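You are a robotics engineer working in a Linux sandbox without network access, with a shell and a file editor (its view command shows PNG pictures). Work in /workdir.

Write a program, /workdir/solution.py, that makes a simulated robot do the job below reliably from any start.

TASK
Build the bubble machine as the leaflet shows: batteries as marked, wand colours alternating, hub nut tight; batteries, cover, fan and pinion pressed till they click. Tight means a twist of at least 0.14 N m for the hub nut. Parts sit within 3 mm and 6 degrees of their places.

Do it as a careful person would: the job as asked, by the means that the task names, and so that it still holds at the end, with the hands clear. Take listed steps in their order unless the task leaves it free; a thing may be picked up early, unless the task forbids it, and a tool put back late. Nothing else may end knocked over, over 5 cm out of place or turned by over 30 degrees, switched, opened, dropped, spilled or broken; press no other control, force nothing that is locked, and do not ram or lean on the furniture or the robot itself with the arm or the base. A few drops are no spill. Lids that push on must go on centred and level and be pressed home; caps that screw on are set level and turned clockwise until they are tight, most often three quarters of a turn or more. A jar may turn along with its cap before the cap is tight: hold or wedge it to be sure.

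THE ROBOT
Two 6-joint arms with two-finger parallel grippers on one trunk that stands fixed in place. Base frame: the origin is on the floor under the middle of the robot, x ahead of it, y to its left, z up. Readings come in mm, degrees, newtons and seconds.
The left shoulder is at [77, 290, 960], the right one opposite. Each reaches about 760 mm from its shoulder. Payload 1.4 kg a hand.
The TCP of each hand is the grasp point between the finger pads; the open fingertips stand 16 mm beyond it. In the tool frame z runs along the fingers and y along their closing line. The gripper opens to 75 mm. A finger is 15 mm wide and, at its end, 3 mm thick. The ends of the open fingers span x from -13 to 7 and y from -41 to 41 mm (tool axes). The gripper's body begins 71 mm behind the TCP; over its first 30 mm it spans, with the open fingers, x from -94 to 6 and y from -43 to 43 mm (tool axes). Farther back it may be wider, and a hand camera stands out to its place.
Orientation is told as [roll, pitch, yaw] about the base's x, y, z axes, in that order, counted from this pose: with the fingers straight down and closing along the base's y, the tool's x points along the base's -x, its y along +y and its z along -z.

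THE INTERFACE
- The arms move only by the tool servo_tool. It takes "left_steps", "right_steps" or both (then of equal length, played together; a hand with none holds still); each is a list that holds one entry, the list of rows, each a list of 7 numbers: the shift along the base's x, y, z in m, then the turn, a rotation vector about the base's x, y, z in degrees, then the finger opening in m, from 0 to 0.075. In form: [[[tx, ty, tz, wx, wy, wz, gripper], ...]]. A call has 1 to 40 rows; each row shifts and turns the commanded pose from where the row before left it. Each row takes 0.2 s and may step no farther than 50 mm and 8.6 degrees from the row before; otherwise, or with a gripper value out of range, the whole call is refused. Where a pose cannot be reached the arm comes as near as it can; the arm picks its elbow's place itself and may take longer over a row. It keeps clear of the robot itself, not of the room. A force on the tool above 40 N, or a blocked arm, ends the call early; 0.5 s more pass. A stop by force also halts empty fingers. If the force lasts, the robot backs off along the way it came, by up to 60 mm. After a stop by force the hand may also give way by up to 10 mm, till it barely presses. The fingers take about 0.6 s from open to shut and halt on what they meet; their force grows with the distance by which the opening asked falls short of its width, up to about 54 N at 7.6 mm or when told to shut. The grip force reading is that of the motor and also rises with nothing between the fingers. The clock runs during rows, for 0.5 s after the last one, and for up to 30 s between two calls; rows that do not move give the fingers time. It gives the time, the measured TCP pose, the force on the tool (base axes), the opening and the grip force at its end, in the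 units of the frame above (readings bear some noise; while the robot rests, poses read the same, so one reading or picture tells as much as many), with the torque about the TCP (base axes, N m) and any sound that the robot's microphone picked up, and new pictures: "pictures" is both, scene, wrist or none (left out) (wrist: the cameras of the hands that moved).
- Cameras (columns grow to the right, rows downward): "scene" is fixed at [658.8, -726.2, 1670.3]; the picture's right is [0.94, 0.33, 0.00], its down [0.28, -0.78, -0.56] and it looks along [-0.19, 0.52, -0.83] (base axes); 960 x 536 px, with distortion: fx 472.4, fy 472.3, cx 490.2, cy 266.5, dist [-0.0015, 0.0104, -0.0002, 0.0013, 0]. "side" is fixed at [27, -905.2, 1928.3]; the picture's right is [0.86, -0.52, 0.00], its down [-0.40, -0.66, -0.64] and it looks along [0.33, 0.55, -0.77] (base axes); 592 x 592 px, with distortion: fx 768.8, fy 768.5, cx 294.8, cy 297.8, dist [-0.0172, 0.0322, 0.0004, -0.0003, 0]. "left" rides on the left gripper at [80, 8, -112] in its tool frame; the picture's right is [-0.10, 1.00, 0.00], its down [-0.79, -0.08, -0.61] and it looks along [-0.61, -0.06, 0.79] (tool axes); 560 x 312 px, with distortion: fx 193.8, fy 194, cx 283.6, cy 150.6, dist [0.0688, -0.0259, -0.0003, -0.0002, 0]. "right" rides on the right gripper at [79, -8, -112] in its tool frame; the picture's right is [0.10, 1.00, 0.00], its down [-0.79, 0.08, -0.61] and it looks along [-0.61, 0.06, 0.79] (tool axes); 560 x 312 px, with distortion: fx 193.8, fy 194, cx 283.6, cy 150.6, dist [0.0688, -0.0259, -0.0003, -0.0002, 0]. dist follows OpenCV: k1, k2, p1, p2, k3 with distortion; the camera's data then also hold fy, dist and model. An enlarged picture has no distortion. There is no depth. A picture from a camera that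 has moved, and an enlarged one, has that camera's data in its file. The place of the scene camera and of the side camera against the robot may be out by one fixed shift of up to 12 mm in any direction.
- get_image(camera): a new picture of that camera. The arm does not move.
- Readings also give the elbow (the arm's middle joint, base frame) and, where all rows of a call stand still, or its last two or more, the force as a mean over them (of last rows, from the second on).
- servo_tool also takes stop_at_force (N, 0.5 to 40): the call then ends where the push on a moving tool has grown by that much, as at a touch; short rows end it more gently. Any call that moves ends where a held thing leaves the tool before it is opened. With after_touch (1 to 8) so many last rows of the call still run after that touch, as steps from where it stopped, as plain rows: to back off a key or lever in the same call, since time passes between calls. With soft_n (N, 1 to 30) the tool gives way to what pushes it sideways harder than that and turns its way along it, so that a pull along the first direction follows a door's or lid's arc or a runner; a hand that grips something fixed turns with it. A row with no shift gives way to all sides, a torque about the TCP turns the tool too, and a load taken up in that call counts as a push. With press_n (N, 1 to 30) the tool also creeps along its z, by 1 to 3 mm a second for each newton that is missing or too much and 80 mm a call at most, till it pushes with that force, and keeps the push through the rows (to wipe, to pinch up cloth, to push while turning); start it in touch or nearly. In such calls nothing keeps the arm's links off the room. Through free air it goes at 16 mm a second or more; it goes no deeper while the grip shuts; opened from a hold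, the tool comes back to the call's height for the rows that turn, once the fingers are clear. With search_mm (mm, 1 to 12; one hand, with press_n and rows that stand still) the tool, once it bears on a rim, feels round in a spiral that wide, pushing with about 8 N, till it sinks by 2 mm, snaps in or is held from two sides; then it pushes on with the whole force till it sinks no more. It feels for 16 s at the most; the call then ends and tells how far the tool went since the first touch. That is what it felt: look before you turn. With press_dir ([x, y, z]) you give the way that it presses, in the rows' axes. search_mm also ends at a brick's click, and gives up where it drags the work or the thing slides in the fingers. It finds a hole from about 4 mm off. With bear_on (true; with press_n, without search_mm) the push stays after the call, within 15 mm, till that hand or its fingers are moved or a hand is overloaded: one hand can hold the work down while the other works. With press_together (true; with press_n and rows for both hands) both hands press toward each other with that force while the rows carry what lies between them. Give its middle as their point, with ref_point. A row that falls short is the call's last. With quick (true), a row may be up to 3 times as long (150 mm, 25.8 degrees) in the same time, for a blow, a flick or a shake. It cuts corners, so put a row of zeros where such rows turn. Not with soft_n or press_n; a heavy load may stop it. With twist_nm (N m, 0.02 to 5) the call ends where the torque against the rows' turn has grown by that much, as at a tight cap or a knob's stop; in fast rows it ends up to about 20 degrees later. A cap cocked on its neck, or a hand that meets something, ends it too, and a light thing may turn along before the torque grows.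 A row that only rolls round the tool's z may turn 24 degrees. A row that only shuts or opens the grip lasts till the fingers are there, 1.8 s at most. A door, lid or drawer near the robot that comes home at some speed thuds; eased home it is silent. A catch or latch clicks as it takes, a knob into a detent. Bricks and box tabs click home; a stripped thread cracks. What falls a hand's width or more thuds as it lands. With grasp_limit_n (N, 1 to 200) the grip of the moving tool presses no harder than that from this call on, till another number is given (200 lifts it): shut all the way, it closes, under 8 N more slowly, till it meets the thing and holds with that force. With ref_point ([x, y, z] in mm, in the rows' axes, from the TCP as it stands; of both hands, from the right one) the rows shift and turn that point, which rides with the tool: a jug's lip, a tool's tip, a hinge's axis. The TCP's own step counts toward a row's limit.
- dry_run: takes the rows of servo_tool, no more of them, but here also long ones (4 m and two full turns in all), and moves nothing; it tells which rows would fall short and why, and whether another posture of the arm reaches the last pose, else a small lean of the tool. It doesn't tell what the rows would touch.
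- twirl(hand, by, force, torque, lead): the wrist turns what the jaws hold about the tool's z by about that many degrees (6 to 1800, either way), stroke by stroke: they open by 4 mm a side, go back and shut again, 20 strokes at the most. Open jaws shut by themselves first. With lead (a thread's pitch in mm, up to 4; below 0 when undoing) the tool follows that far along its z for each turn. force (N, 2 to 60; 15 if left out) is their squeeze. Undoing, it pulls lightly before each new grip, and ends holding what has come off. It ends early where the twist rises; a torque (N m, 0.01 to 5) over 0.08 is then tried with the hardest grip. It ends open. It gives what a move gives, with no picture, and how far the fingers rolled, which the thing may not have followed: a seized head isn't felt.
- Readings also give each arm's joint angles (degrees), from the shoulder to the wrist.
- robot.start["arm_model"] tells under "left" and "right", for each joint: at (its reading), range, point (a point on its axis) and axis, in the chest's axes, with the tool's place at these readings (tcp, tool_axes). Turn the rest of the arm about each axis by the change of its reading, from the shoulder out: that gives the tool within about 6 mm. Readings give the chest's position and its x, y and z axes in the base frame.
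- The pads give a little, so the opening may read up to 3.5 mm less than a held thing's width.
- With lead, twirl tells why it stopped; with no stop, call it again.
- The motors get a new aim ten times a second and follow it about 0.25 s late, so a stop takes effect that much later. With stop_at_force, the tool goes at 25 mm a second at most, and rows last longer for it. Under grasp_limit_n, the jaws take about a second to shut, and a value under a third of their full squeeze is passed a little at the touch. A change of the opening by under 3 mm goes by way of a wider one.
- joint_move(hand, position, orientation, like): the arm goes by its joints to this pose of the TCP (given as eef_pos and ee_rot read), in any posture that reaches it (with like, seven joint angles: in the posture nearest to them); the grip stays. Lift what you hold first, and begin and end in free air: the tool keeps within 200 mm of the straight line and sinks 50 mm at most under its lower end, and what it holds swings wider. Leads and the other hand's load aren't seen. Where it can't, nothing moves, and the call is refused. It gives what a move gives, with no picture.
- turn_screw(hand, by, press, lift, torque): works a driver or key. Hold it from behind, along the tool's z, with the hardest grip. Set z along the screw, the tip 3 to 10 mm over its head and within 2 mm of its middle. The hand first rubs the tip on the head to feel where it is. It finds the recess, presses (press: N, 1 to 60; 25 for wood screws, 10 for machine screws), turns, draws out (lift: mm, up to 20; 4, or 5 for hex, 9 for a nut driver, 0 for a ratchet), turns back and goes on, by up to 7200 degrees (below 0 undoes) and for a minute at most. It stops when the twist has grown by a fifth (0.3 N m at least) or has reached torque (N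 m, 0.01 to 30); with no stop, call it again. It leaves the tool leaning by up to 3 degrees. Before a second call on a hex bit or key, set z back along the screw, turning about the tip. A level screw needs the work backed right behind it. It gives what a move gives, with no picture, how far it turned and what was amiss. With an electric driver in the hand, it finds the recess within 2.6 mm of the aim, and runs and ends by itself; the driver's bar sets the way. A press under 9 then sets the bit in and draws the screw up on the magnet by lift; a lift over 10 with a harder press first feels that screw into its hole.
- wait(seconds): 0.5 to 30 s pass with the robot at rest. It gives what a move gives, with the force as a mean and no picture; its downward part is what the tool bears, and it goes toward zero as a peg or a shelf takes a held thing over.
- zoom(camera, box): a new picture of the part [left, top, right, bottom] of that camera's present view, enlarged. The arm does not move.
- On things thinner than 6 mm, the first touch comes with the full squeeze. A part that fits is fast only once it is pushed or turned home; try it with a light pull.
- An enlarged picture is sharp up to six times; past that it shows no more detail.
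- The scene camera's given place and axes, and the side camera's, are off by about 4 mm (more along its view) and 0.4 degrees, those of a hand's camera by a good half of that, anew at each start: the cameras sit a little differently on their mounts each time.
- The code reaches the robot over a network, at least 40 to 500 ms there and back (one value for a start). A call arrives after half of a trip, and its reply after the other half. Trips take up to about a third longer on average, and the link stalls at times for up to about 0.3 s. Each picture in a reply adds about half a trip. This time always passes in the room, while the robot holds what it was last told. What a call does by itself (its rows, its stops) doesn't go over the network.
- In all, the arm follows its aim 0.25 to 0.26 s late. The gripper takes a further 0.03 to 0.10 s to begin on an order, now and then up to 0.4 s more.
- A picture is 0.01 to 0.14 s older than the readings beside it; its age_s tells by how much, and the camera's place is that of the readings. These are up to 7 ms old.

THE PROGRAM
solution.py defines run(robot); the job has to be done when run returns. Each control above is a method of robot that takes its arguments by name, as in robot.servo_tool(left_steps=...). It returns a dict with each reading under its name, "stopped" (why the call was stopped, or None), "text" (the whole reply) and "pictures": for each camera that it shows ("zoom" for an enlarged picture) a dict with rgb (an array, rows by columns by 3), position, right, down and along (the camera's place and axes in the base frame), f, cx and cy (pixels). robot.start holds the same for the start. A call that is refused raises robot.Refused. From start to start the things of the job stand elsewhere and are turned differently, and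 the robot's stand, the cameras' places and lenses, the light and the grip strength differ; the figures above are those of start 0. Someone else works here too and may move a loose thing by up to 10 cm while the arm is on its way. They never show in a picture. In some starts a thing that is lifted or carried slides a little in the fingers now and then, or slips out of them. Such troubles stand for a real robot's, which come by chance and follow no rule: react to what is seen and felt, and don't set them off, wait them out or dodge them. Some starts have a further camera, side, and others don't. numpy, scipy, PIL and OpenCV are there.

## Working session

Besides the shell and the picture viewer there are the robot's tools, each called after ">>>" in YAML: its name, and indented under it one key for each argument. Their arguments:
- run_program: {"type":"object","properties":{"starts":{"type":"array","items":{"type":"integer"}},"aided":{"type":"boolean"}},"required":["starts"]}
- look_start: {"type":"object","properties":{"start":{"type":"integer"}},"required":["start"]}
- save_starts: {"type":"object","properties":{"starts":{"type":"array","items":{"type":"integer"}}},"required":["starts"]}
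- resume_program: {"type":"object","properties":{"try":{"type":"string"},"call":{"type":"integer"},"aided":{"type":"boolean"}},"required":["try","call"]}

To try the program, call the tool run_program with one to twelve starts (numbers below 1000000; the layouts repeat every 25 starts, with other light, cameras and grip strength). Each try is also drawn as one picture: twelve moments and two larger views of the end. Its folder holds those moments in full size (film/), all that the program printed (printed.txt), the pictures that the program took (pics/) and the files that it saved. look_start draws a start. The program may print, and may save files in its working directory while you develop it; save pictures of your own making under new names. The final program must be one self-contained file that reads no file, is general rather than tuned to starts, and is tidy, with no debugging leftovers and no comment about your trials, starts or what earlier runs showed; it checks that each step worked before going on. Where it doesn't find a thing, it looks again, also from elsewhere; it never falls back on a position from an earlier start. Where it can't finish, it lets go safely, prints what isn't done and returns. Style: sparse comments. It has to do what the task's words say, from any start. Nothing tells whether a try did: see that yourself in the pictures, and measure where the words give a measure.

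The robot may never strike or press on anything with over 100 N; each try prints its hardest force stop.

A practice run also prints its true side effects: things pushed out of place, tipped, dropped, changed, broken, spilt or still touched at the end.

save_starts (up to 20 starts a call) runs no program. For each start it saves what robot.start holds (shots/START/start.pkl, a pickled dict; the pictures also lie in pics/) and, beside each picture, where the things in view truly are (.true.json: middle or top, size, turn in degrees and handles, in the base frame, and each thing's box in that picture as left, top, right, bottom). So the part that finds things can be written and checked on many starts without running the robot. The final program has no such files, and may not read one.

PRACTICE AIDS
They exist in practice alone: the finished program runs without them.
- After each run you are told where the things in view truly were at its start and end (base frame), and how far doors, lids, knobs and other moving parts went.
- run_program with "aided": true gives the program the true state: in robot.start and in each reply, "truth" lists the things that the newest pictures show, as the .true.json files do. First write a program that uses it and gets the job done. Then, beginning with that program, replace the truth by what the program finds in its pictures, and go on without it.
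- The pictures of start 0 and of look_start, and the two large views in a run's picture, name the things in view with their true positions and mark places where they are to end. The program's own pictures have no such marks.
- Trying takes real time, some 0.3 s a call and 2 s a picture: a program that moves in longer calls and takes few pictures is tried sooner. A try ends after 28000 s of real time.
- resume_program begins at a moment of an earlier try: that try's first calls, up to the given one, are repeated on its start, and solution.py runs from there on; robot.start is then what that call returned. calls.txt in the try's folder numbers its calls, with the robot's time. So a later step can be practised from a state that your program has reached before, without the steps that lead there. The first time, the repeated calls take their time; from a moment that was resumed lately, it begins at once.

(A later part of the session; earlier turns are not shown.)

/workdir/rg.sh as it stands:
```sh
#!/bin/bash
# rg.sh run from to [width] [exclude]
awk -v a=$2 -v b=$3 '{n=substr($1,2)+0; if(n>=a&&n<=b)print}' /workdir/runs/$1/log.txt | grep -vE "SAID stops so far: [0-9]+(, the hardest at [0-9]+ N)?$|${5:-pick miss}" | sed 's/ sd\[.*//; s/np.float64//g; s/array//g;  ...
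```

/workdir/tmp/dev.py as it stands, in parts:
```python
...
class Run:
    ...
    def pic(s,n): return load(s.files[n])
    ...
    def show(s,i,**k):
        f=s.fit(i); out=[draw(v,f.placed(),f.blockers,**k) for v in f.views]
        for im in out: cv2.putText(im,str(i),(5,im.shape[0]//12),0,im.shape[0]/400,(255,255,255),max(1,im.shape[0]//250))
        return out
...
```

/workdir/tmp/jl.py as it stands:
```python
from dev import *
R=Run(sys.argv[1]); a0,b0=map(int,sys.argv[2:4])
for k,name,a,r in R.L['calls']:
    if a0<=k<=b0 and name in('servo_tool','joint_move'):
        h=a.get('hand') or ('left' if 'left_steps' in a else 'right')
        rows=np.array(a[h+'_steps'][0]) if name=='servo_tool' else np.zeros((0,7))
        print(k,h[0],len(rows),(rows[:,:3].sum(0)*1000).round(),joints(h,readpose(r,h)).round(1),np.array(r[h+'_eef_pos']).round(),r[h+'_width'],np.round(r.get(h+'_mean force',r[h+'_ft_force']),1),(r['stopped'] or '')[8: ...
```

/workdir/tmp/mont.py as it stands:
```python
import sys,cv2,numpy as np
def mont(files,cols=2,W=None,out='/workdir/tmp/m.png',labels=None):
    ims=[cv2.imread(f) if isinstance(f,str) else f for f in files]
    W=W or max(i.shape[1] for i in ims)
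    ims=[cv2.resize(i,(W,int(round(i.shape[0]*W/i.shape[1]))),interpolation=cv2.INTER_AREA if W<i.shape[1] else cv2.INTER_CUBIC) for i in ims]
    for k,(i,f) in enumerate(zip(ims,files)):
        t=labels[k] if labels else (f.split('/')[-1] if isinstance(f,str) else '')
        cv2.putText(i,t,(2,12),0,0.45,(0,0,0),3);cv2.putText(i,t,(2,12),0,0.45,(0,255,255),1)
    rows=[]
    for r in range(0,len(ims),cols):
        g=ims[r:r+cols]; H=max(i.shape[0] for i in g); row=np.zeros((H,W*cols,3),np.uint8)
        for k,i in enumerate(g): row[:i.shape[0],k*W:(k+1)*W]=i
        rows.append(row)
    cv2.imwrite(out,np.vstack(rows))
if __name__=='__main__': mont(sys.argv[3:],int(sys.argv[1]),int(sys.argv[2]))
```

>>> run_program:
  starts: [81,75,77,45,46,47,48,49,83,92,65,87]

```text
start 81: the program ran to its end; ended at 2046 s after 1242 calls; force stops 0; side effects: none; picture: runs/029_start81/film.png
truly, at the start (base frame, mm): fan motor middle [535.0, 357.0, 757.0], turned 161.0 degrees; gear motor middle [591.0, 296.0, 758.0], turned 120.0 degrees; fan duct middle [484.0, 29.0, 765.0], turned -169.0 degrees; small gear middle [509.0, 279.0, 749.0], turned -9.0 degrees; large gear middle [682.0, 284.0, 753.0], turned -38.0 degrees; wick holder middle [556.0, -317.0, 755.0], turned 80.0 degrees; foam wick middle [469.0, -114.0, 763.0], turned 112.0 degrees; wand hub middle [715.0, -376.0, 745.0], turned -129.0 degrees; yellow bubble wand middle [449.0, -48.0, 748.0], turned -165.0 degrees; pink bubble wand middle [481.0, -364.0, 748.0], turned 109.0 degrees; yellow bubble wand middle [694.0, -551.0, 748.0], turned -110.0 degrees; pink bubble wand middle [603.0, -557.0, 748.0], turned -176.0 degrees; yellow bubble wand middle [523.0, -456.0, 748.0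], turned 56.0 degrees; pink bubble wand middle [503.0, -227.0, 748.0], turned -79.0 degrees; battery middle [472.0, 126.0, 747.0], turned -81.0 degrees; battery middle [603.0, 220.0, 747.0], turned -65.0 degrees
truly, at the end (base frame, mm): fan motor middle [609.0, -143.0, 776.0], turned 104.0 degrees; gear motor middle [659.0, -56.0, 777.0], turned 80.0 degrees; fan duct middle [608.0, -143.0, 784.0], turned 170.0 degrees; small gear middle [652.0, -81.0, 794.0], turned -31.0 degrees; large gear middle [609.0, -81.0, 798.0], turned -54.0 degrees; wick holder middle [610.0, -19.0, 774.0], turned 90.0 degrees; foam wick middle [610.0, -19.0, 786.0], turned 112.0 degrees; wand hub middle [609.0, -81.0, 816.0], turned -151.0 degrees; yellow bubble wand middle [568.0, -103.0, 822.0], turned -151.0 degrees; pink bubble wand middle [649.0, -59.0, 822.0], turned 29.0 degrees; yellow bubble wand middle [648.0, -105.0, 822.0], turned -30.0 degrees; pink bubble wand middle [569.0, -57.0, 822.0], turned 147.0 degrees; yellow bubble wand middle [609.0, -35.0, 822.0], turned 90.0 degrees; pink bubble wand middle [608.0, -127.0, 822.0], turned -91.0 degrees; battery middle [623.0, 46.0, 768.0], turned -90.0 degrees; battery middle [597.0, 47.0, 768.0], turned -90.0 degrees
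The bubble machine is built.
calls 1242 sim 2046 wall 3609 cpu 183

start 75: the program ran to its end; ended at 1584 s after 1034 calls; force stops 0; side effects: none; picture: runs/029_start75/film.png
truly, at the start (base frame, mm): fan motor middle [539.0, 308.0, 757.0], turned 25.0 degrees; gear motor middle [400.0, 407.0, 758.0], turned -33.0 degrees; fan duct middle [698.0, 410.0, 765.0], turned 31.0 degrees; small gear middle [353.0, 260.0, 749.0], turned -116.0 degrees; large gear middle [658.0, 140.0, 753.0], turned 170.0 degrees; wick holder middle [657.0, -325.0, 755.0], turned -137.0 degrees; foam wick middle [632.0, -85.0, 763.0], turned -8.0 degrees; wand hub middle [534.0, -542.0, 745.0], turned 106.0 degrees; yellow bubble wand middle [352.0, -217.0, 748.0], turned 166.0 degrees; pink bubble wand middle [464.0, -426.0, 748.0], turned -90.0 degrees; yellow bubble wand middle [546.0, -245.0, 748.0], turned 48.0 degrees; pink bubble wand middle [373.0, -486.0, 748.0], turned -25.0 degrees; yellow bubble wand middle [454.0, -323.0, 748.0], turned 82.0 degrees; pink bubble wand middle [710.0, -434.0, 748.0], turned -80.0 degrees; battery middle [455.0, 203.0, 747.0], turned -90.0 degrees; battery middle [373.0, 176.0, 747.0], turned -111.0 degrees
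truly, at the end (base frame, mm): fan motor middle [510.0, -142.0, 776.0], turned -5.0 degrees; gear motor middle [559.0, -55.0, 777.0], turned -102.0 degrees; fan duct middle [510.0, -141.0, 784.0], turned 2.0 degrees; small gear middle [553.0, -79.0, 794.0], turned -115.0 degrees; large gear middle [510.0, -79.0, 798.0], turned 139.0 degrees; wick holder middle [510.0, -18.0, 774.0], turned -126.0 degrees; foam wick middle [511.0, -18.0, 786.0], turned 3.0 degrees; wand hub middle [510.0, -79.0, 816.0], turned 148.0 degrees; yellow bubble wand middle [508.0, -125.0, 822.0], turned -92.0 degrees; pink bubble wand middle [548.0, -104.0, 822.0], turned -33.0 degrees; yellow bubble wand middle [550.0, -58.0, 822.0], turned 28.0 degrees; pink bubble wand middle [511.0, -33.0, 822.0], turned 88.0 degrees; yellow bubble wand middle [471.0, -55.0, 822.0], turned 149.0 degrees; pink bubble wand middle [469.0, -101.0, 822.0], turned -150.0 degrees; battery middle [523.0, 48.0, 768.0], turned -89.0 degrees; battery middle [497.0, 48.0, 768.0], turned -90.0 degrees
The bubble machine is built.
calls 1034 sim 1584 wall 2931 cpu 161

start 77: the program ran to its end; ended at 2078 s after 1179 calls; force stops 0; side effects: none; picture: runs/029_start77/film.png
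truly, at the start (base frame, mm): fan motor middle [487.0, 138.0, 757.0], turned 117.0 degrees; gear motor middle [412.0, 371.0, 758.0], turned -110.0 degrees; fan duct middle [477.0, 216.0, 765.0], turned 5.0 degrees; small gear middle [722.0, 155.0, 749.0], turned -152.0 degrees; large gear middle [479.0, 344.0, 753.0], turned 85.0 degrees; wick holder middle [635.0, -208.0, 755.0], turned -76.0 degrees; foam wick middle [578.0, -278.0, 763.0], turned 146.0 degrees; wand hub middle [552.0, -387.0, 745.0], turned -92.0 degrees; yellow bubble wand middle [411.0, -252.0, 748.0], turned -9.0 degrees; pink bubble wand middle [422.0, -503.0, 748.0], turned -67.0 degrees; yellow bubble wand middle [537.0, -547.0, 748.0], turned 63.0 degrees; pink bubble wand middle [350.0, -498.0, 748.0], turned -61.0 degrees; yellow bubble wand middle [703.0, -7.0, 748.0], turned -176.0 degrees; pink bubble wand middle [389.0, -88.0, 748.0], turned 119.0 degrees; battery middle [410.0, 45.0, 747.0], turned -60.0 degrees; battery middle [364.0, 134.0, 747.0], turned -80.0 degrees
truly, at the end (base frame, mm): fan motor middle [510.0, -142.0, 776.0], turned 94.0 degrees; gear motor middle [559.0, -55.0, 777.0], turned -170.0 degrees; fan duct middle [510.0, -142.0, 784.0], turned 4.0 degrees; small gear middle [553.0, -80.0, 794.0], turned 149.0 degrees; large gear middle [510.0, -79.0, 798.0], turned 45.0 degrees; wick holder middle [510.0, -18.0, 774.0], turned -77.0 degrees; foam wick middle [510.0, -18.0, 786.0], turned 176.0 degrees; wand hub middle [510.0, -80.0, 816.0], turned -92.0 degrees; yellow bubble wand middle [583.0, -127.0, 766.0], turned 154.0 degrees; pink bubble wand middle [422.0, -503.0, 748.0], turned -67.0 degrees; yellow bubble wand middle [469.0, -101.0, 822.0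], turned -153.0 degrees; pink bubble wand middle [551.0, -59.0, 822.0], turned 28.0 degrees; yellow bubble wand middle [549.0, -104.0, 822.0], turned -32.0 degrees; pink bubble wand middle [509.0, -126.0, 822.0], turned -90.0 degrees; battery middle [523.0, 48.0, 768.0], turned -90.0 degrees; battery middle [497.0, 48.0, 769.0], turned -90.0 degrees
Not done: fitting the yellow wand and all that follows (it is not to be found).
calls 1179 sim 2078 wall 3308 cpu 453

start 45: the program ran to its end; ended at 1734 s after 1054 calls; force stops 0; side effects: none; picture: runs/029_start45/film.png
truly, at the start (base frame, mm): fan motor middle [607.0, -76.0, 757.0], turned 18.0 degrees; gear motor middle [540.0, 203.0, 758.0], turned 143.0 degrees; fan duct middle [634.0, 16.0, 765.0], turned 79.0 degrees; small gear middle [507.0, 104.0, 749.0], turned 151.0 degrees; large gear middle [457.0, 201.0, 753.0], turned -126.0 degrees; wick holder middle [634.0, -223.0, 755.0], turned -178.0 degrees; foam wick middle [563.0, -593.0, 763.0], turned 57.0 degrees; wand hub middle [602.0, -473.0, 745.0], turned -143.0 degrees; yellow bubble wand middle [317.0, -6.0, 748.0], turned -104.0 degrees; pink bubble wand middle [352.0, -579.0, 748.0], turned 45.0 degrees; yellow bubble wand middle [454.0, -542.0, 748.0], turned -177.0 degrees; pink bubble wand middle [507.0, -335.0, 748.0], turned -68.0 degrees; yellow bubble wand middle [404.0, -374.0, 748.0], turned 163.0 degrees; pink bubble wand middle [469.0, -462.0, 748.0], turned 82.0 degrees; battery middle [306.0, 97.0, 747.0], turned -109.0 degrees; battery middle [370.0, 111.0, 747.0], turned -107.0 degrees
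truly, at the end (base frame, mm): fan motor middle [459.0, -192.0, 776.0], turned -9.0 degrees; gear motor middle [509.0, -106.0, 777.0], turned 94.0 degrees; fan duct middle [460.0, -193.0, 784.0], turned 70.0 degrees; small gear middle [503.0, -130.0, 794.0], turned 172.0 degrees; large gear middle [459.0, -131.0, 798.0], turned -155.0 degrees; wick holder middle [460.0, -69.0, 774.0], turned -178.0 degrees; foam wick middle [461.0, -69.0, 786.0], turned 117.0 degrees; wand hub middle [460.0, -131.0, 816.0], turned -149.0 degrees; yellow bubble wand middle [459.0, -85.0, 822.0], turned 91.0 degrees; pink bubble wand middle [420.0, -109.0, 822.0], turned 152.0 degrees; yellow bubble wand middle [500.0, -153.0, 822.0], turned -29.0 degrees; pink bubble wand middle [499.0, -107.0, 822.0], turned 31.0 degrees; yellow bubble wand middle [421.0, -155.0, 822.0], turned -149.0 degrees; pink bubble wand middle [461.0, -177.0, 822.0], turned -89.0 degrees; battery middle [472.0, -3.0, 768.0], turned -89.0 degrees; battery middle [446.0, -3.0, 768.0], turned -90.0 degrees
The bubble machine is built.
calls 1054 sim 1734 wall 3291 cpu 181

start 46: the program ran to its end; ended at 613 s after 460 calls; force stops 0; side effects: none; picture: runs/029_start46/film.png
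truly, at the start (base frame, mm): fan motor middle [496.0, 335.0, 757.0], turned 160.0 degrees; gear motor middle [441.0, 131.0, 758.0], turned -82.0 degrees; fan duct middle [437.0, 237.0, 765.0], turned 121.0 degrees; small gear middle [509.0, 89.0, 749.0], turned -64.0 degrees; large gear middle [771.0, 143.0, 753.0], turned -15.0 degrees; wick holder middle [650.0, -186.0, 755.0], turned -117.0 degrees; foam wick middle [372.0, -382.0, 763.0], turned 70.0 degrees; wand hub middle [595.0, -525.0, 745.0], turned -90.0 degrees; yellow bubble wand middle [547.0, -343.0, 748.0], turned -48.0 degrees; pink bubble wand middle [683.0, -309.0, 748.0], turned 66.0 degrees; yellow bubble wand middle [322.0, -273.0, 748.0], turned -80.0 degrees; pink bubble wand middle [320.0, -526.0, 748.0], turned 7.0 degrees; yellow bubble wand middle [426.0, -681.0, 748.0], turned 39.0 degrees; pink bubble wand middle [412.0, -521.0, 748.0], turned 145.0 degrees; battery middle [346.0, 97.0, 747.0], turned -95.0 degrees; battery middle [408.0, 11.0, 747.0], turned -99.0 degrees
truly, at the end (base frame, mm): fan motor middle [510.0, -242.0, 776.0], turned 50.0 degrees; gear motor middle [559.0, -155.0, 777.0], turned -83.0 degrees; fan duct middle [511.0, -242.0, 784.0], turned 68.0 degrees; small gear middle [509.0, 89.0, 749.0], turned -64.0 degrees; large gear middle [842.0, 171.0, 753.0], turned -16.0 degrees; wick holder middle [510.0, -118.0, 774.0], turned -137.0 degrees; foam wick middle [372.0, -382.0, 763.0], turned 70.0 degrees; wand hub middle [595.0, -525.0, 745.0], turned -90.0 degrees; yellow bubble wand middle [547.0, -343.0, 748.0], turned -48.0 degrees; pink bubble wand middle [683.0, -309.0, 748.0], turned 66.0 degrees; yellow bubble wand middle [322.0, -273.0, 748.0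], turned -80.0 degrees; pink bubble wand middle [320.0, -526.0, 748.0], turned 7.0 degrees; yellow bubble wand middle [426.0, -681.0, 748.0], turned 39.0 degrees; pink bubble wand middle [412.0, -521.0, 748.0], turned 145.0 degrees; battery middle [497.0, -52.0, 768.0], turned -90.0 degrees; battery middle [523.0, -52.0, 768.0], turned -90.0 degrees
Not done: fitting the large gear and all that follows (it is out of reach).
calls 460 sim 612 wall 950 cpu 70

start 47: the program ran to its end; ended at 1822 s after 1117 calls; force stops 0; side effects: none; picture: runs/029_start47/film.png
truly, at the start (base frame, mm): fan motor middle [332.0, -133.0, 757.0], turned -43.0 degrees; gear motor middle [579.0, 114.0, 758.0], turned 52.0 degrees; fan duct middle [739.0, 178.0, 765.0], turned -180.0 degrees; small gear middle [352.0, 167.0, 749.0], turned -19.0 degrees; large gear middle [653.0, 316.0, 753.0], turned -50.0 degrees; wick holder middle [343.0, -295.0, 755.0], turned -135.0 degrees; foam wick middle [522.0, -396.0, 763.0], turned 145.0 degrees; wand hub middle [715.0, -509.0, 745.0], turned 49.0 degrees; yellow bubble wand middle [386.0, -209.0, 748.0], turned -120.0 degrees; pink bubble wand middle [420.0, -414.0, 748.0], turned -95.0 degrees; yellow bubble wand middle [489.0, -560.0, 748.0], turned 101.0 degrees; pink bubble wand middle [381.0, -580.0, 748.0], turned -154.0 degrees; yellow bubble wand middle [585.0, -378.0, 748.0], turned 106.0 degrees; pink bubble wand middle [626.0, -503.0, 748.0], turned 90.0 degrees; battery middle [352.0, 100.0, 747.0], turned -101.0 degrees; battery middle [378.0, -23.0, 747.0], turned -84.0 degrees
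truly, at the end (base frame, mm): fan motor middle [509.0, -242.0, 776.0], turned -85.0 degrees; gear motor middle [559.0, -155.0, 777.0], turned -9.0 degrees; fan duct middle [509.0, -242.0, 784.0], turned 80.0 degrees; small gear middle [552.0, -180.0, 794.0], turned -58.0 degrees; large gear middle [509.0, -180.0, 798.0], turned -93.0 degrees; wick holder middle [509.0, -118.0, 774.0], turned -112.0 degrees; foam wick middle [509.0, -118.0, 786.0], turned 175.0 degrees; wand hub middle [509.0, -180.0, 816.0], turned 96.0 degrees; yellow bubble wand middle [514.0, -226.0, 822.0], turned -85.0 degrees; pink bubble wand middle [551.0, -199.0, 822.0], turned -23.0 degrees; yellow bubble wand middle [546.0, -153.0, 822.0], turned 36.0 degrees; pink bubble wand middle [504.0, -134.0, 822.0], turned 96.0 degrees; yellow bubble wand middle [467.0, -161.0, 822.0], turned 156.0 degrees; pink bubble wand middle [472.0, -208.0, 822.0], turned -143.0 degrees; battery middle [522.0, -52.0, 768.0], turned -90.0 degrees; battery middle [496.0, -52.0, 768.0], turned -90.0 degrees
The bubble machine is built.
calls 1117 sim 1822 wall 3419 cpu 186

start 48: the program ran to its end; ended at 2050 s after 1144 calls; force stops 0; side effects: none; picture: runs/029_start48/film.png
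truly, at the start (base frame, mm): fan motor middle [366.0, 337.0, 757.0], turned -13.0 degrees; gear motor middle [662.0, -118.0, 758.0], turned 90.0 degrees; fan duct middle [543.0, 136.0, 765.0], turned -75.0 degrees; small gear middle [333.0, 433.0, 749.0], turned -93.0 degrees; large gear middle [502.0, 276.0, 753.0], turned 121.0 degrees; wick holder middle [666.0, -327.0, 755.0], turned 8.0 degrees; foam wick middle [496.0, -289.0, 763.0], turned 118.0 degrees; wand hub middle [609.0, -584.0, 745.0], turned -100.0 degrees; yellow bubble wand middle [336.0, -106.0, 748.0], turned -116.0 degrees; pink bubble wand middle [379.0, -198.0, 748.0], turned -157.0 degrees; yellow bubble wand middle [500.0, -367.0, 748.0], turned 86.0 degrees; pink bubble wand middle [395.0, -480.0, 748.0], turned 16.0 degrees; yellow bubble wand middle [419.0, -400.0, 748.0], turned -15.0 degrees; pink bubble wand middle [380.0, -586.0, 748.0], turned -160.0 degrees; battery middle [318.0, 47.0, 747.0], turned -109.0 degrees; battery middle [433.0, 159.0, 747.0], turned -110.0 degrees
truly, at the end (base frame, mm): fan motor middle [510.0, -192.0, 776.0], turned -100.0 degrees; gear motor middle [559.0, -105.0, 777.0], turned 159.0 degrees; fan duct middle [510.0, -192.0, 784.0], turned -103.0 degrees; small gear middle [553.0, -130.0, 794.0], turned 145.0 degrees; large gear middle [510.0, -131.0, 798.0], turned 95.0 degrees; wick holder middle [510.0, -68.0, 774.0], turned 20.0 degrees; foam wick middle [509.0, -67.0, 786.0], turned 149.0 degrees; wand hub middle [510.0, -130.0, 816.0], turned -91.0 degrees; yellow bubble wand middle [470.0, -153.0, 822.0], turned -151.0 degrees; pink bubble wand middle [509.0, -176.0, 822.0], turned -91.0 degrees; yellow bubble wand middle [511.0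, -85.0, 822.0], turned 89.0 degrees; pink bubble wand middle [550.0, -108.0, 822.0], turned 30.0 degrees; yellow bubble wand middle [549.0, -154.0, 822.0], turned -31.0 degrees; pink bubble wand middle [470.0, -107.0, 822.0], turned 149.0 degrees; battery middle [523.0, -2.0, 768.0], turned -91.0 degrees; battery middle [497.0, -2.0, 768.0], turned -89.0 degrees
The bubble machine is built.
calls 1144 sim 2049 wall 3721 cpu 199

start 49: the program ran to its end; ended at 1740 s after 1111 calls; force stops 0; side effects: none; picture: runs/029_start49/film.png
truly, at the start (base frame, mm): fan motor middle [326.0, 40.0, 757.0], turned -66.0 degrees; gear motor middle [438.0, 324.0, 758.0], turned 111.0 degrees; fan duct middle [323.0, 135.0, 765.0], turned -123.0 degrees; small gear middle [342.0, 339.0, 749.0], turned -11.0 degrees; large gear middle [545.0, 270.0, 753.0], turned 164.0 degrees; wick holder middle [590.0, 16.0, 755.0], turned -145.0 degrees; foam wick middle [524.0, -333.0, 763.0], turned -95.0 degrees; wand hub middle [634.0, -406.0, 745.0], turned -121.0 degrees; yellow bubble wand middle [284.0, -77.0, 748.0], turned -157.0 degrees; pink bubble wand middle [292.0, -272.0, 748.0], turned 116.0 degrees; yellow bubble wand middle [494.0, -181.0, 748.0], turned 148.0 degrees; pink bubble wand middle [313.0, -148.0, 748.0], turned 176.0 degrees; yellow bubble wand middle [623.0, -239.0, 748.0], turned 133.0 degrees; pink bubble wand middle [408.0, -276.0, 748.0], turned 143.0 degrees; battery middle [315.0, 226.0, 747.0], turned -109.0 degrees; battery middle [456.0, 244.0, 747.0], turned -74.0 degrees
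truly, at the end (base frame, mm): fan motor middle [460.0, -92.0, 776.0], turned -95.0 degrees; gear motor middle [510.0, -5.0, 777.0], turned 31.0 degrees; fan duct middle [460.0, -92.0, 784.0], turned -152.0 degrees; small gear middle [503.0, -30.0, 794.0], turned -51.0 degrees; large gear middle [460.0, -30.0, 798.0], turned 123.0 degrees; wick holder middle [460.0, 33.0, 774.0], turned -145.0 degrees; foam wick middle [461.0, 33.0, 786.0], turned -55.0 degrees; wand hub middle [460.0, -30.0, 816.0], turned -33.0 degrees; yellow bubble wand middle [501.0, -9.0, 822.0], turned 27.0 degrees; pink bubble wand middle [498.0, -55.0, 822.0], turned -35.0 degrees; yellow bubble wand middle [457.0, -76.0, 822.0], turned -95.0 degrees; pink bubble wand middle [462.0, 16.0, 822.0], turned 87.0 degrees; yellow bubble wand middle [422.0, -4.0, 822.0], turned 147.0 degrees; pink bubble wand middle [419.0, -50.0, 822.0], turned -153.0 degrees; battery cover middle [460.0, 98.0, 770.0], turned -90.0 degrees; fan middle [460.0, -92.0, 792.0], turned -56.0 degrees
The bubble machine is built.
calls 1111 sim 1740 wall 3437 cpu 176

start 83: the program ran to its end; ended at 1783 s after 1071 calls; force stops 0; side effects: none; picture: runs/029_start83/film.png
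truly, at the start (base frame, mm): fan motor middle [697.0, -16.0, 757.0], turned -84.0 degrees; gear motor middle [391.0, 52.0, 758.0], turned -33.0 degrees; fan duct middle [596.0, 196.0, 765.0], turned -67.0 degrees; small gear middle [347.0, 310.0, 749.0], turned -79.0 degrees; large gear middle [686.0, 48.0, 753.0], turned 100.0 degrees; wick holder middle [361.0, -144.0, 755.0], turned -150.0 degrees; foam wick middle [399.0, -346.0, 763.0], turned -103.0 degrees; wand hub middle [687.0, -136.0, 745.0], turned -35.0 degrees; yellow bubble wand middle [369.0, -415.0, 748.0], turned -57.0 degrees; pink bubble wand middle [572.0, -274.0, 748.0], turned -79.0 degrees; yellow bubble wand middle [668.0, -519.0, 748.0], turned 156.0 degrees; pink bubble wand middle [467.0, -395.0, 748.0], turned -69.0 degrees; yellow bubble wand middle [318.0, -244.0, 748.0], turned -45.0 degrees; pink bubble wand middle [448.0, -274.0, 748.0], turned 82.0 degrees; battery middle [496.0, 136.0, 747.0], turned -72.0 degrees; battery middle [405.0, 123.0, 747.0], turned -56.0 degrees
truly, at the end (base frame, mm): fan motor middle [510.0, -142.0, 776.0], turned -165.0 degrees; gear motor middle [560.0, -55.0, 777.0], turned -53.0 degrees; fan duct middle [510.0, -142.0, 784.0], turned -76.0 degrees; small gear middle [553.0, -80.0, 794.0], turned 140.0 degrees; large gear middle [510.0, -80.0, 798.0], turned 92.0 degrees; wick holder middle [510.0, -18.0, 774.0], turned -129.0 degrees; foam wick middle [510.0, -18.0, 786.0], turned -72.0 degrees; wand hub middle [510.0, -81.0, 816.0], turned -93.0 degrees; yellow bubble wand middle [471.0, -56.0, 822.0], turned 148.0 degrees; pink bubble wand middle [512.0, -35.0, 822.0], turned 88.0 degrees; yellow bubble wand middle [551.0, -60.0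, 822.0], turned 28.0 degrees; pink bubble wand middle [548.0, -106.0, 822.0], turned -34.0 degrees; yellow bubble wand middle [508.0, -126.0, 822.0], turned -93.0 degrees; pink bubble wand middle [469.0, -101.0, 822.0], turned -153.0 degrees; battery middle [497.0, 48.0, 768.0], turned -89.0 degrees; battery middle [523.0, 48.0, 768.0], turned -90.0 degrees
The bubble machine is built.
calls 1071 sim 1783 wall 3206 cpu 196

start 92: the program ran to its end; ended at 512 s after 277 calls; force stops 0; side effects: none; picture: runs/029_start92/film.png
truly, at the start (base frame, mm): fan motor middle [681.0, 138.0, 757.0], turned 8.0 degrees; gear motor middle [372.0, 245.0, 758.0], turned 14.0 degrees; fan duct middle [678.0, 223.0, 765.0], turned -94.0 degrees; small gear middle [571.0, 269.0, 749.0], turned 138.0 degrees; large gear middle [534.0, 374.0, 753.0], turned -176.0 degrees; wick holder middle [672.0, -146.0, 755.0], turned 109.0 degrees; foam wick middle [415.0, -200.0, 763.0], turned -179.0 degrees; wand hub middle [577.0, -376.0, 745.0], turned 11.0 degrees; yellow bubble wand middle [496.0, -488.0, 748.0], turned -111.0 degrees; pink bubble wand middle [346.0, -352.0, 748.0], turned 117.0 degrees; yellow bubble wand middle [768.0, -298.0, 748.0], turned 106.0 degrees; pink bubble wand middle [438.0, -397.0, 748.0], turned 170.0 degrees; yellow bubble wand middle [716.0, -441.0, 748.0], turned -145.0 degrees; pink bubble wand middle [422.0, -577.0, 748.0], turned -143.0 degrees; battery middle [376.0, 85.0, 747.0], turned -68.0 degrees; battery middle [378.0, 157.0, 747.0], turned -53.0 degrees
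truly, at the end (base frame, mm): fan motor middle [681.0, 138.0, 757.0], turned 8.0 degrees; gear motor middle [730.0, -30.0, 754.0], turned 9.0 degrees; fan duct middle [678.0, 223.0, 765.0], turned -94.0 degrees; small gear middle [571.0, 269.0, 749.0], turned 138.0 degrees; large gear middle [534.0, 374.0, 753.0], turned -176.0 degrees; wick holder middle [672.0, -146.0, 755.0], turned 109.0 degrees; foam wick middle [415.0, -200.0, 763.0], turned -179.0 degrees; wand hub middle [577.0, -376.0, 745.0], turned 11.0 degrees; yellow bubble wand middle [496.0, -488.0, 748.0], turned -111.0 degrees; pink bubble wand middle [346.0, -352.0, 748.0], turned 117.0 degrees; yellow bubble wand middle [768.0, -298.0, 748.0], turned 106.0 degrees; pink bubble wand middle [438.0, -397.0, 748.0], turned 170.0 degrees; yellow bubble wand middle [716.0, -441.0, 748.0], turned -145.0 degrees; pink bubble wand middle [422.0, -577.0, 748.0], turned -143.0 degrees; battery middle [497.0, 48.0, 768.0], turned -90.0 degrees; battery middle [523.0, 48.0, 768.0], turned -90.0 degrees
Not done: fitting the gear motor and all that follows (it is out of reach).
calls 277 sim 512 wall 731 cpu 68

start 65: the program ran to its end; ended at 1698 s after 992 calls; force stops 0; side effects: none; picture: runs/029_start65/film.png
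truly, at the start (base frame, mm): fan motor middle [694.0, 410.0, 757.0], turned 29.0 degrees; gear motor middle [365.0, -29.0, 758.0], turned 82.0 degrees; fan duct middle [371.0, 91.0, 765.0], turned 104.0 degrees; small gear middle [340.0, 281.0, 749.0], turned 89.0 degrees; large gear middle [481.0, 248.0, 753.0], turned -166.0 degrees; wick holder middle [612.0, -344.0, 755.0], turned 83.0 degrees; foam wick middle [688.0, -252.0, 763.0], turned 79.0 degrees; wand hub middle [476.0, -386.0, 745.0], turned -80.0 degrees; yellow bubble wand middle [647.0, -36.0, 748.0], turned 33.0 degrees; pink bubble wand middle [548.0, -228.0, 748.0], turned -25.0 degrees; yellow bubble wand middle [475.0, -303.0, 748.0], turned 169.0 degrees; pink bubble wand middle [384.0, -370.0, 748.0], turned -67.0 degrees; yellow bubble wand middle [429.0, -225.0, 748.0], turned 15.0 degrees; pink bubble wand middle [477.0, -512.0, 748.0], turned -76.0 degrees; battery middle [348.0, 184.0, 747.0], turned -91.0 degrees; battery middle [396.0, 205.0, 747.0], turned -112.0 degrees
truly, at the end (base frame, mm): fan motor middle [510.0, -142.0, 776.0], turned -9.0 degrees; gear motor middle [559.0, -55.0, 777.0], turned 83.0 degrees; fan duct middle [510.0, -142.0, 784.0], turned 76.0 degrees; small gear middle [553.0, -80.0, 794.0], turned 90.0 degrees; large gear middle [510.0, -80.0, 798.0], turned 164.0 degrees; wick holder middle [510.0, -18.0, 774.0], turned 92.0 degrees; foam wick middle [511.0, -17.0, 786.0], turned 109.0 degrees; wand hub middle [510.0, -80.0, 816.0], turned -92.0 degrees; yellow bubble wand middle [549.0, -104.0, 822.0], turned -31.0 degrees; pink bubble wand middle [550.0, -58.0, 822.0], turned 29.0 degrees; yellow bubble wand middle [469.0, -103.0, 822.0], turned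 -152.0 degrees; pink bubble wand middle [508.0, -126.0, 822.0], turned -93.0 degrees; yellow bubble wand middle [511.0, -35.0, 822.0], turned 88.0 degrees; pink bubble wand middle [471.0, -56.0, 822.0], turned 147.0 degrees; battery middle [523.0, 48.0, 768.0], turned -90.0 degrees; battery middle [497.0, 48.0, 768.0], turned -90.0 degrees
The bubble machine is built.
calls 992 sim 1698 wall 3173 cpu 174

start 87: the program ran to its end; ended at 1851 s after 1097 calls; force stops 0; side effects: none; picture: runs/029_start87/film.png
truly, at the start (base frame, mm): fan motor middle [461.0, 230.0, 757.0], turned -144.0 degrees; gear motor middle [559.0, 344.0, 758.0], turned -30.0 degrees; fan duct middle [697.0, -24.0, 765.0], turned 174.0 degrees; small gear middle [469.0, 437.0, 749.0], turned -70.0 degrees; large gear middle [545.0, 437.0, 753.0], turned 15.0 degrees; wick holder middle [354.0, -127.0, 755.0], turned -38.0 degrees; foam wick middle [538.0, -295.0, 763.0], turned 94.0 degrees; wand hub middle [681.0, -136.0, 745.0], turned 85.0 degrees; yellow bubble wand middle [352.0, -241.0, 748.0], turned 61.0 degrees; pink bubble wand middle [332.0, -419.0, 748.0], turned -81.0 degrees; yellow bubble wand middle [541.0, -464.0, 748.0], turned 107.0 degrees; pink bubble wand middle [395.0, -339.0, 748.0], turned 19.0 degrees; yellow bubble wand middle [734.0, -453.0, 748.0], turned 123.0 degrees; pink bubble wand middle [483.0, -582.0, 748.0], turned -69.0 degrees; battery middle [327.0, 72.0, 747.0], turned -110.0 degrees; battery middle [422.0, 165.0, 747.0], turned -114.0 degrees
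truly, at the end (base frame, mm): fan motor middle [510.0, -143.0, 776.0], turned 167.0 degrees; gear motor middle [559.0, -55.0, 777.0], turned -91.0 degrees; fan duct middle [510.0, -143.0, 784.0], turned 153.0 degrees; small gear middle [553.0, -80.0, 794.0], turned -150.0 degrees; large gear middle [510.0, -81.0, 798.0], turned -35.0 degrees; wick holder middle [510.0, -18.0, 774.0], turned -27.0 degrees; foam wick middle [510.0, -18.0, 786.0], turned 124.0 degrees; wand hub middle [510.0, -81.0, 816.0], turned 31.0 degrees; yellow bubble wand middle [469.0, -59.0, 822.0], turned 151.0 degrees; pink bubble wand middle [509.0, -35.0, 822.0], turned 90.0 degrees; yellow bubble wand middle [511.0, -127.0, 822.0], turned -89.0 degrees; pink bubble wand middle [471.0, -105.0, 822.0], turned -147.0 degrees; yellow bubble wand middle [549.0, -57.0, 822.0], turned 31.0 degrees; pink bubble wand middle [550.0, -103.0, 822.0], turned -29.0 degrees; battery middle [523.0, 48.0, 768.0], turned -90.0 degrees; battery middle [497.0, 48.0, 768.0], turned -90.0 degrees
The bubble machine is built.
calls 1097 sim 1851 wall 3323 cpu 170
```

```bash
cd /workdir && python sm.py '029_*' 420; for d in runs/029*; do awk -v n=$(basename $d) '/STROKE/{s=""} /creep/{ if($5==1) s=s" |"int($4)":"; s=s" "int($6*100+0.5)} END{if(s!="")print substr(n,10), s}' $d/log.txt; done; grep -h "SAID" runs/029*/log.txt | sed 's/^[^]]*] //' | sed 's/[0-9.]\+/N/g' | cut -c1-200 | sort | uniq -c | sort -rn | head
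```

```text
45: ......|268 fan:l !274 not where was ..........|647 yellow:r !660 the grip missed .|705 yellow:rr ..|807 hub nut:r ok sx14 ok |
46: FETCH fan 14.17 ....|214 fan motor:lr .....|404 large gear: DRAG !406 not where was |410 large gear: !410 out of reach |414 large gear: !414 out of reach |418 large gear: !418 out of reach |422 large gear: !422 out of reach |426 large gear: !426 out of reach |430 large gear: !430 out of reach |434 large gear: !434 out of reach |438 large gear: !438 out of reach |442 large gear: !442 out of reach |446 large gear: !446
47: ...|168 gear motor:lr .....|365 fan duct:lr ....|544 hub: DRAG ......|798 pink:rr !802 not where was .|847 hub nut:r ok sx14 ok |
48: ..|129 cover:lr ..|218 fan motor:lr .|277 pinion:l p ok |323 fan:lr ...|455 large gear:l !467DROP .|511 small gear:lr ....|684 pink:r p ok ....|899 hub nut:r ok sx14 ok |
49: ...............|595 pink:l p ok |651 yellow:r px3 ok ..|812 hub nut:r ok sx14 ok |
65: FETCH yellow 10.27 ......|274 fan:l R(2.3,1,0.49) ............|757 hub nut:r ok sx14 ok |
75: ..................|719 pink:rr .|777 hub nut:r ok sx14 ok |
77: FETCH yellow DRAG FETCH yellow 11.03 .|123 battery:l !129 not where was ............|564 yellow:r R(3.3,8,0.08) R(1.8,2,0.07) R(0.9,-0,0.05) !612 does not sright R(1.5,-2,0.07) R(1.3,-0,0.05) |685 yellow:lr ....|867 yellow: !867 out of reach |933 yellow:r !936 not where was |1001 yellow:r gone yellow !1003 something has been mo |1067 yellow:r !1070 not where was Traceback (most recent call last): |
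81: FETCH pinion 10.88 FETCH hub nut DRAG FETCH hub nut 17.18 ....|257 fan motor:lr ..|344 fan:lr ....|529 small gear:lr ...|659 yellow:r !677 the grip missed ..|755 pink:rr ....|928 hub nut:r ok sx19 ok |
83: FETCH fan motor 21.20 !67DROP FETCH fan motor 21.48 .....|271 pinion:l p ok ....|462 small gear:l !468 not where was .......|736 yellow:rr ..|837 hub nut:r ok sx14 ok |
87: .|85 battery:l !91 not where was |100 battery:lr .....|301 fan:l R(1.8,1,0.5) ..........|715 yellow: DRAG |728 yellow:rr ..|833 hub nut:r ok sx14 ok |
92: .|83 battery:l p ok .|165 gear motor:l !183DROP |193 gear motor: !193 out of reach |200 gear motor: !200 out of reach |207 gear motor: !207 out of reach |214 gear motor: !214 out of reach |221 gear motor: !221 out of reach |228 gear motor: !228 out of reach |235 gear motor: !235 out of reach |242 gear motor: !242 out of reach |249 gear motor: !249 out of reach |256 gear motor: !256 out of reach |263 gear motor: !263 
45  |53: 19 20 24 23 22 17 20 16 17 33
47  |100: 14 29 35
48  |75: 22 24 23 38
49  |158: 0 5 |72: 20 17 21 26 23 27 26 28 25 27 42
65  |50: 42
75  |64: 14 18 19 20 17 21 21 19 24 24 24 23 24 24 21 21 34
81  |84: 20 23 41
83  |107: 9 15 16 25 25 22 27 22 33
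87  |96: 19 16 23 24 24 24 29 27 26 24 27 27
     86 SAID stopped in row N (right hand): the torque grew by the amount asked; the commanded pose is now the measured one
     58 SAID heard: snap
      2 SAID stopped in row N (left hand): the held thing left the tool; the commanded pose is now the measured one
```

```bash
cd /workdir && ./rg.sh 029_start46 404 412 200 | tail -n +3 | head -14; echo; ./rg.sh 029_start92 165 195 200 'pick miss' | tail -n +3 | head -30; echo; ./rg.sh 029_start77 564 690 190 'pick miss|slots|wheel' | tail -n +3 | head -80
```

```text
404 free #205 0.51 n470 d[0.3 -0.2 0.1 -0.9 0.0 -2.5 ]
404 RESULT fan duct [0.3 0.4 0.1 -0.9 0.0 2.4] #206 0.61 n458 d[0.3 0.4 -0. -0. -0. 2.46]
404 PLAN large gear []
404 DRAG large gear [-16.6 89.0 37.1 -12.8 2.7 -89.3] [-105.1 24.0 3.5 3.3 14.6 -0. ] [19.3 -5.1 25.35]
406 measure large gear #207 0.05 n1306 d[-0.1 -0.0 0.0 0.0 -0.0 -3.62]
406 SETBACK it is not where it was
407 base #208 0.54 n1561 d[0.0 -0.5 0. 0. -0. 0.04]
409 locate left 4 #209 0.63 n26 d[-0.9 1.0 -1.9 0.3 -0.0 -0.16]
410 PLAN large gear []
410 SETBACK it is out of reach
411 base #210 0.54 n1562 d[0.0 -0.5 0. 0. -0. 0.04]

165 free #77 0.62 n241 d[2.3 0.0 -0.6 -2.5 -0.3 0.06]
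165 RESULT cover [0.2 0.5 -0.6 -2.5 -0.3 0.1] #78 0.59 n266 d[0.2 0.5 -0. -0. -0. 0.13]
165 PLAN gear motor [('left', 28, (12.6), ([-19., 15., 148., -15., 21., 29.]), ([-34., 66., 50., 29., -15., -26.]))]
168 locate left 4 #79 0.49 n727 d[1.3 3.4 -2.3 0.4 -0.4 0.1 ]
169 measure gear motor #80 0.73 n509 d[-1.4 -0.6 1.2 0.1 0.0 -0. ]
171 measure gear motor #81 0.74 n498 d[-0.6 -0.3 -0.1 0.0 0.1 0. ]
173 measure gear motor #82 0.73 n479 d[-0.6 -0.8 -0.2 -0.0 0.0 0. ]
176 measure gear motor #83 0.74 n476 d[0.3 0.2 0.7 -0.0 -0.0 0. ]
177 gripped 26.6 28 [1.0 -0.6 -0.25]
181 base #84 0.50 n687 d[-0.1 -0.8 -0.8 -0.2 -0.1 0.26]
182 slid? #85 0.70 n410 d[0.0 0.0 -0.0 -0.1 0.1 0.12]
182 in hand gear motor #86 0.70 n410 d[0.0 0.0 -0.0 -0.1 0.1 0.12]
183 SAID stopped in row 8 (left hand): the held thing left the tool; the commanded pose is now the measured one
183 SETBACK it slipped out of the fingers
186 base #87 0.68 n961 d[0.0 0.0 -0. -0. -0. -0.01]
189 locate right 4 #88 0.52 n1080 d[-0.0 0.3 -0.8 -0. -0.1 -0.05]
192 base #89 0.67 n1510 d[0.0 0.0 -0. -0. 0. 0. ]
193 PLAN gear motor []
193 SETBACK it is out of reach
194 base #90 0.67 n1510 d[0.0 0.0 -0. -0. 0. 0.01]

564 free #291 0.49 n907 d[-0.8 0.2 -0.2 -0.4 -0. 0.07]
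564 RESULT wand hub [-0.9 0.4 -0.2 -0.4 -0. 0.2] #292 0.47 n902 d[-0.9 0.4 -0. -0. -0. 0.22]
564 PLAN yellow wand [('right', 12, (14.1), ([11., 23., 133., 3., -9., -17.]), ([27., 54., 57., 57., -21., -54.]))]
567 locate right 4 #293 0.39 n1505 d[-0.1 -1.0 -2.5 -0.3 -0.3 0.2 ]
568 measure yellow wand #294 0.74 n358 d[-0.4 -0.1 -0.0 -0. 0.1 -0.48]
570 measure yellow wand #295 0.74 n349 d[-0.8 0.5 -0.1 0.1 0.3 -0. ]
572 measure yellow wand #296 0.74 n339 d[-0.0 -0.1 -0.0 -0.0 -0.0 -0.12]
575 measure yellow wand #297 0.72 n339 d[0.1 0.1 0.2 -0.0 0.0 0.03]
576 gripped 11.0 12 [-0.2 0.3 -0.3 ]
578 base #298 0.49 n1135 d[-0.9 -1.3 -0.3 -0.0 -0.0 0.22]
579 locate right 4 #299 0.47 n728 d[0.6 -1.2 -0.6 -0.1 0.5 -0.12]
579 locate right 1 #301 0.48 n1139 d[-1.3 0. 0.1 0.0 -0.5 0.26]
580 slid? #302 0.63 n218 d[1.7 0.0 -0.3 -0.2 0.6 0.17]
580 in hand yellow wand #303 0.60 n232 d[2.0 0.0 -0.1 -0.4 -2.3 0.24]
583 locate right 3 #304 0.56 n1449 d[0.7 0.2 0.3 -0.1 0.1 -0.19]
583 locate right 1 #306 0.52 n2146 d[-0.9 0.2 -0.0 -0.1 -0.5 0.22]
584 locate left 3 #307 0.41 n1061 d[-3.1 -0.6 -2.1 -0.2 -0.3 0.6 ]
584 slid? #308 0.61 n375 d[-0.0 0.0 -0.1 0.3 2.8 -0.14]
584 in hand yellow wand #309 0.61 n375 d[-0.0 0.0 -0.1 0.3 2.8 -0.14]
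584 parent #310 0.48 n598 d[-0.3 0.2 -0. -0. 0. 0.14]
584 aim [0.6 2.0 18.9 1.6 2.4 -0.3] [2.0 1.4 0.39]
587 locate right 0.7 #311 0.55 n1318 d[0.3 0.0 0.2 0.0 0.3 -0.18]
587 locate right 1 #313 0.51 n2038 d[-0.7 0.1 -0.0 -0.1 -0.4 0.14]
587 in hand yellow wand #314 0.60 n186 d[-0.3 -0.0 -0.0 0.0 0.2 0.06]
587 parent #315 0.54 n209 d[-0.5 0.2 -0. 0. 0. 0.45]
588 lower 0 [-0.6 -0.1 10.5 0.3 0.1 -0.1] [2.3 0.8 0.9]
589 lower 0 [-1.7 -0.6 8.5 0.3 0.1 -0.1] [1.5 1.3 -0.4]
590 lower 0 [-1.8 -0.6 7.1 0.3 0.2 -0.1] [-1.9 -0.6 0.1]
591 lower 0 [-0.2 -0.5 3.6 0.3 -0.2 -0.2 ] [2. 0.6 -0.2]
592 lower 0 [-0.4 0.0 2.3 0.2 -0.3 -0.1] [0.7 0.3 0.9]
593 lower 0 [0.0 -0.3 -0.9 0.1 -0.1 -0.2] [-1.8 -0.3 0.9]
594 press 6 [-1.0 -0.3 -2.1 0.1 0.0 -0.1] [0.1 -0.8 4.92]
597 locate right 1 #316 0.54 n1184 d[0.6 0.2 -0.5 0.2 0.5 -0.09]
597 locate right 1 #318 0.43 n1924 d[0.5 -0.4 0.0 0.3 0.5 0.16]
598 locate left 1 #319 0.32 n1199 d[2.5 0.8 1.8 0.1 0.3 -0.34]
598 locate left 9 #320 0.32 n1208 d[2.9 2.2 2.5 0.1 0.5 -0.32]
598 in hand yellow wand #321 0.56 n230 d[-0.0 0.0 0.7 -0.4 -0.0 0.13]
598 parent #322 0.21 n556 d[-0.0 -0.2 0. 0. 0. -0.43]
598 seated [-0.4 -0.7 -1.2 -0.1 -1.7 -1.2] [0.4 0.5 0.5 ]
602 locate right 1 #323 0.54 n1234 d[-0.3 0.2 0.5 -0.3 -0.4 -0.21]
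602 locate right 1 #325 0.50 n1979 d[-1.1 0.4 -0.0 -0.3 -0.8 0.07]
603 locate left 1 #326 0.42 n1308 d[-0.0 0.0 -0.7 -0.1 -0.0 -0.03]
603 free #327 0.14 n440 d[-1.4 2.0 7.5 -1.3 -1.0 6.3 ]
603 RESULT yellow wand [-2.7 1.8 7.5 -1.3 -1.0 0.2] #328 0.08 n397 d[-2.7 1.8 -0. -0. 0. 0.25]
607 locate right 3 #329 0.48 n1080 d[0.5 -0.3 -1.1 0.5 0.4 -0.09]
607 locate right 1 #331 0.46 n1607 d[-0.4 0.1 -0.4 0.0 -0.3 0.05]
608 locate left 3 #332 0.42 n1308 d[-0.4 -0.8 -1.3 -0.1 -0.2 0.04]
608 free #333 0.08 n476 d[2.1 1.8 2.3 6.1 -0.5 -3.98]
608 RESULT yellow wand [1.4 0.9 2.3 6.1 -0.5 0.2] #334 0.07 n456 d[1.4 0.9 0. -0. 0. 0.24]
611 locate right 3 #335 0.54 n1298 d[0.4 0.0 0.6 -0.3 0.1 -0.11]
611 locate right 1 #337 0.51 n1914 d[-0.5 0.0 -0.2 -0.0 -0.3 0.05]
612 locate left 3 #338 0.40 n1181 d[-0.5 -0.3 0.4 0.1 -0.0 0.1 ]
612 free #339 0.09 n398 d[-0.5 -0.7 -0.0 -12.0 1.1 1.05]
612 RESULT yellow wand [-0.6 0.6 -0.0 -12.0 1.1 -1.8] #340 0.05 n416 d[-0.6 0.6 -0. -0. -0. -1.83]
612 SETBACK it does not sit right
613 base #341 0.54 n2032 d[-0.0 0.1 0. -0. -0. -0.03]
616 locate right 3 #342 0.48 n1096 d[0.3 -0.3 -0.1 0.2 0.3 0.06]
616 locate right 1 #344 0.46 n1618 d[-0.3 0.1 -0.4 0. -0.2 0.06]
617 locate left 3 #345 0.42 n1308 d[0.2 0.1 -0.8 -0.1 0.0 -0.03]
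617 free #346 0.08 n447 d[1.5 2.3 -1.6 -0.5 -0.8 -1.02]
617 RESULT yellow wand [1.2 0.8 -1.6 -0.5 -0.8 -0.8] #347 0.07 n455 d[1.2 0.8 -0. -0. -0. -0.89]
620 locate right 3 #348 0.53 n1269 d[0.5 -0.0 0.6 -0.3 0.3 -0.16]
620 locate right 1 #350 0.50 n1888 d[-0.4 0.0 -0.2 0.0 -0.3 0.06]
621 locate left 3 #351 0.40 n1183 d[-0.2 -0.1 0.6 0.1 -0.0 0.04]
621 free #352 0.09 n398 d[-0.3 -0.5 -0.1 -11.4 0.8 1.69]
621 RESULT yellow wand [-0.5 1.2 -0.1 -11.4 0.8 -1.0] #353 0.05 n411 d[-0.5 1.2 0. -0. -0. -1.09]
623 locate right 4 #354 0.45 n1260 d[-0.4 -0.5 -0.2 0.3 -0.1 0.11]
627 base #355 0.55 n2233 d[-0.1 0.1 0. -0. -0. -0.03]
651 base #356 0.56 n2234 d[-0.0 0.1 0. -0. 0. -0.04]
676 locate right 4 #357 0.58 n2392 d[1.3 -1.1 0.1 0.1 0.0 0.08]
676 locate right 1 #359 0.52 n3263 d[-1.2 0.1 -0.0 -0.0 -0.4 0.05]
679 rummage [((0.22), ([569., -134., 765.]), ([0.2, -0.2, 1. ])), ((0.16), ([539., -114., 800.]), ([-0.4, -0. , 0.9])), ((0.12), ([518., -141., 837.]), ([-0.3, 0.5, 0.8]))]
682 locate left 4 #360 0.52 n2289 d[0.6 1.4 -0.9 0.0 0.1 -0.37]
682 locate left 1 #362 0.49 n2744 d[-0.6 0.3 -0.8 -0.1 -0.3 -0.06]
685 rummage [((0.32), ([540., -125., 767.]), ([0. , -0.2, 1. ])), ((0.22), ([564., -92., 804.]), ([0.1, -0.2, 1. ])), ((0.13), ([524., -70., 838.]), ([0.2, -0. , 1. ]))]
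685 PLAN yellow wand [('left', 5, (6.6), ([-3., 53., 77., 29., 2., 5.]), ([-42., 41., 99., 26., -14., -44.])), ('right', 12, (20.9), ([39., 41., 101., 24., 19., 49.]), ([27., 54., 57., 56., 
687 locate left 4 #363 0.66 n306 d[-3.1 2.8 -4.3 0.9 0.5 0.06]
688 measure yellow wand #364 0.77 n380 d[0.4 0.0 -0.9 -0.0 -0.2 0.02]
690 measure yellow wand #365 0.75 n402 d[0.0 -0.6 0. 0.2 -0.2 0.09]
```

```bash
cd /workdir/tmp && python jl.py 029_start77 593 603 | cut -c1-200; cat > q5.py <<'E'
from dev import *
ims=[]
R=Run('029_start77')
for i in (321,327,333): ims+=R.show(i,k=2,crop=2.2)[:2]
for n in sorted(R.files):
    if 674<=n<=679: 
        im=np.ascontiguousarray(R.pic(n).rgb[:,:,::-1]); cv2.putText(im,str(n),(5,30),0,1,(0,0,255),2); ims.append(im)
mont(ims,4,480)
E
python q5.py
```

```text
593 r 2 [ 6. -4. -2.] [ 27.4  53.   59.8  53.8 -22.6 -53.3] [527. -93. 839.] 11.0 [-1.8 -0.3  0.9] 
594 r 3 [-22.  -2. -26.] [ 27.6  53.   60.1  53.7 -22.5 -53.2] [526. -91. 838.] 11.0 [ 0.2 -0.9  4.9] 
595 r 3 [20.  5. 33.] [ 27.6  52.9  60.1  53.4 -22.7 -53.2] [527. -91. 838.] 11.0 [0.5 0.6 0.5] 
599 r 2 [0. 0. 0.] [ 27.6  52.9  60.4  53.4 -22.7 -53.2] [526. -92. 837.] 16.0 [1.5 0.6 0.2] 
600 r 3 [ 3. -1. 25.] [ 27.5  52.1  58.7  55.9 -22.8 -53.2] [526. -93. 851.] 16.0 [-0.1 -0.7 -1. ] 
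```

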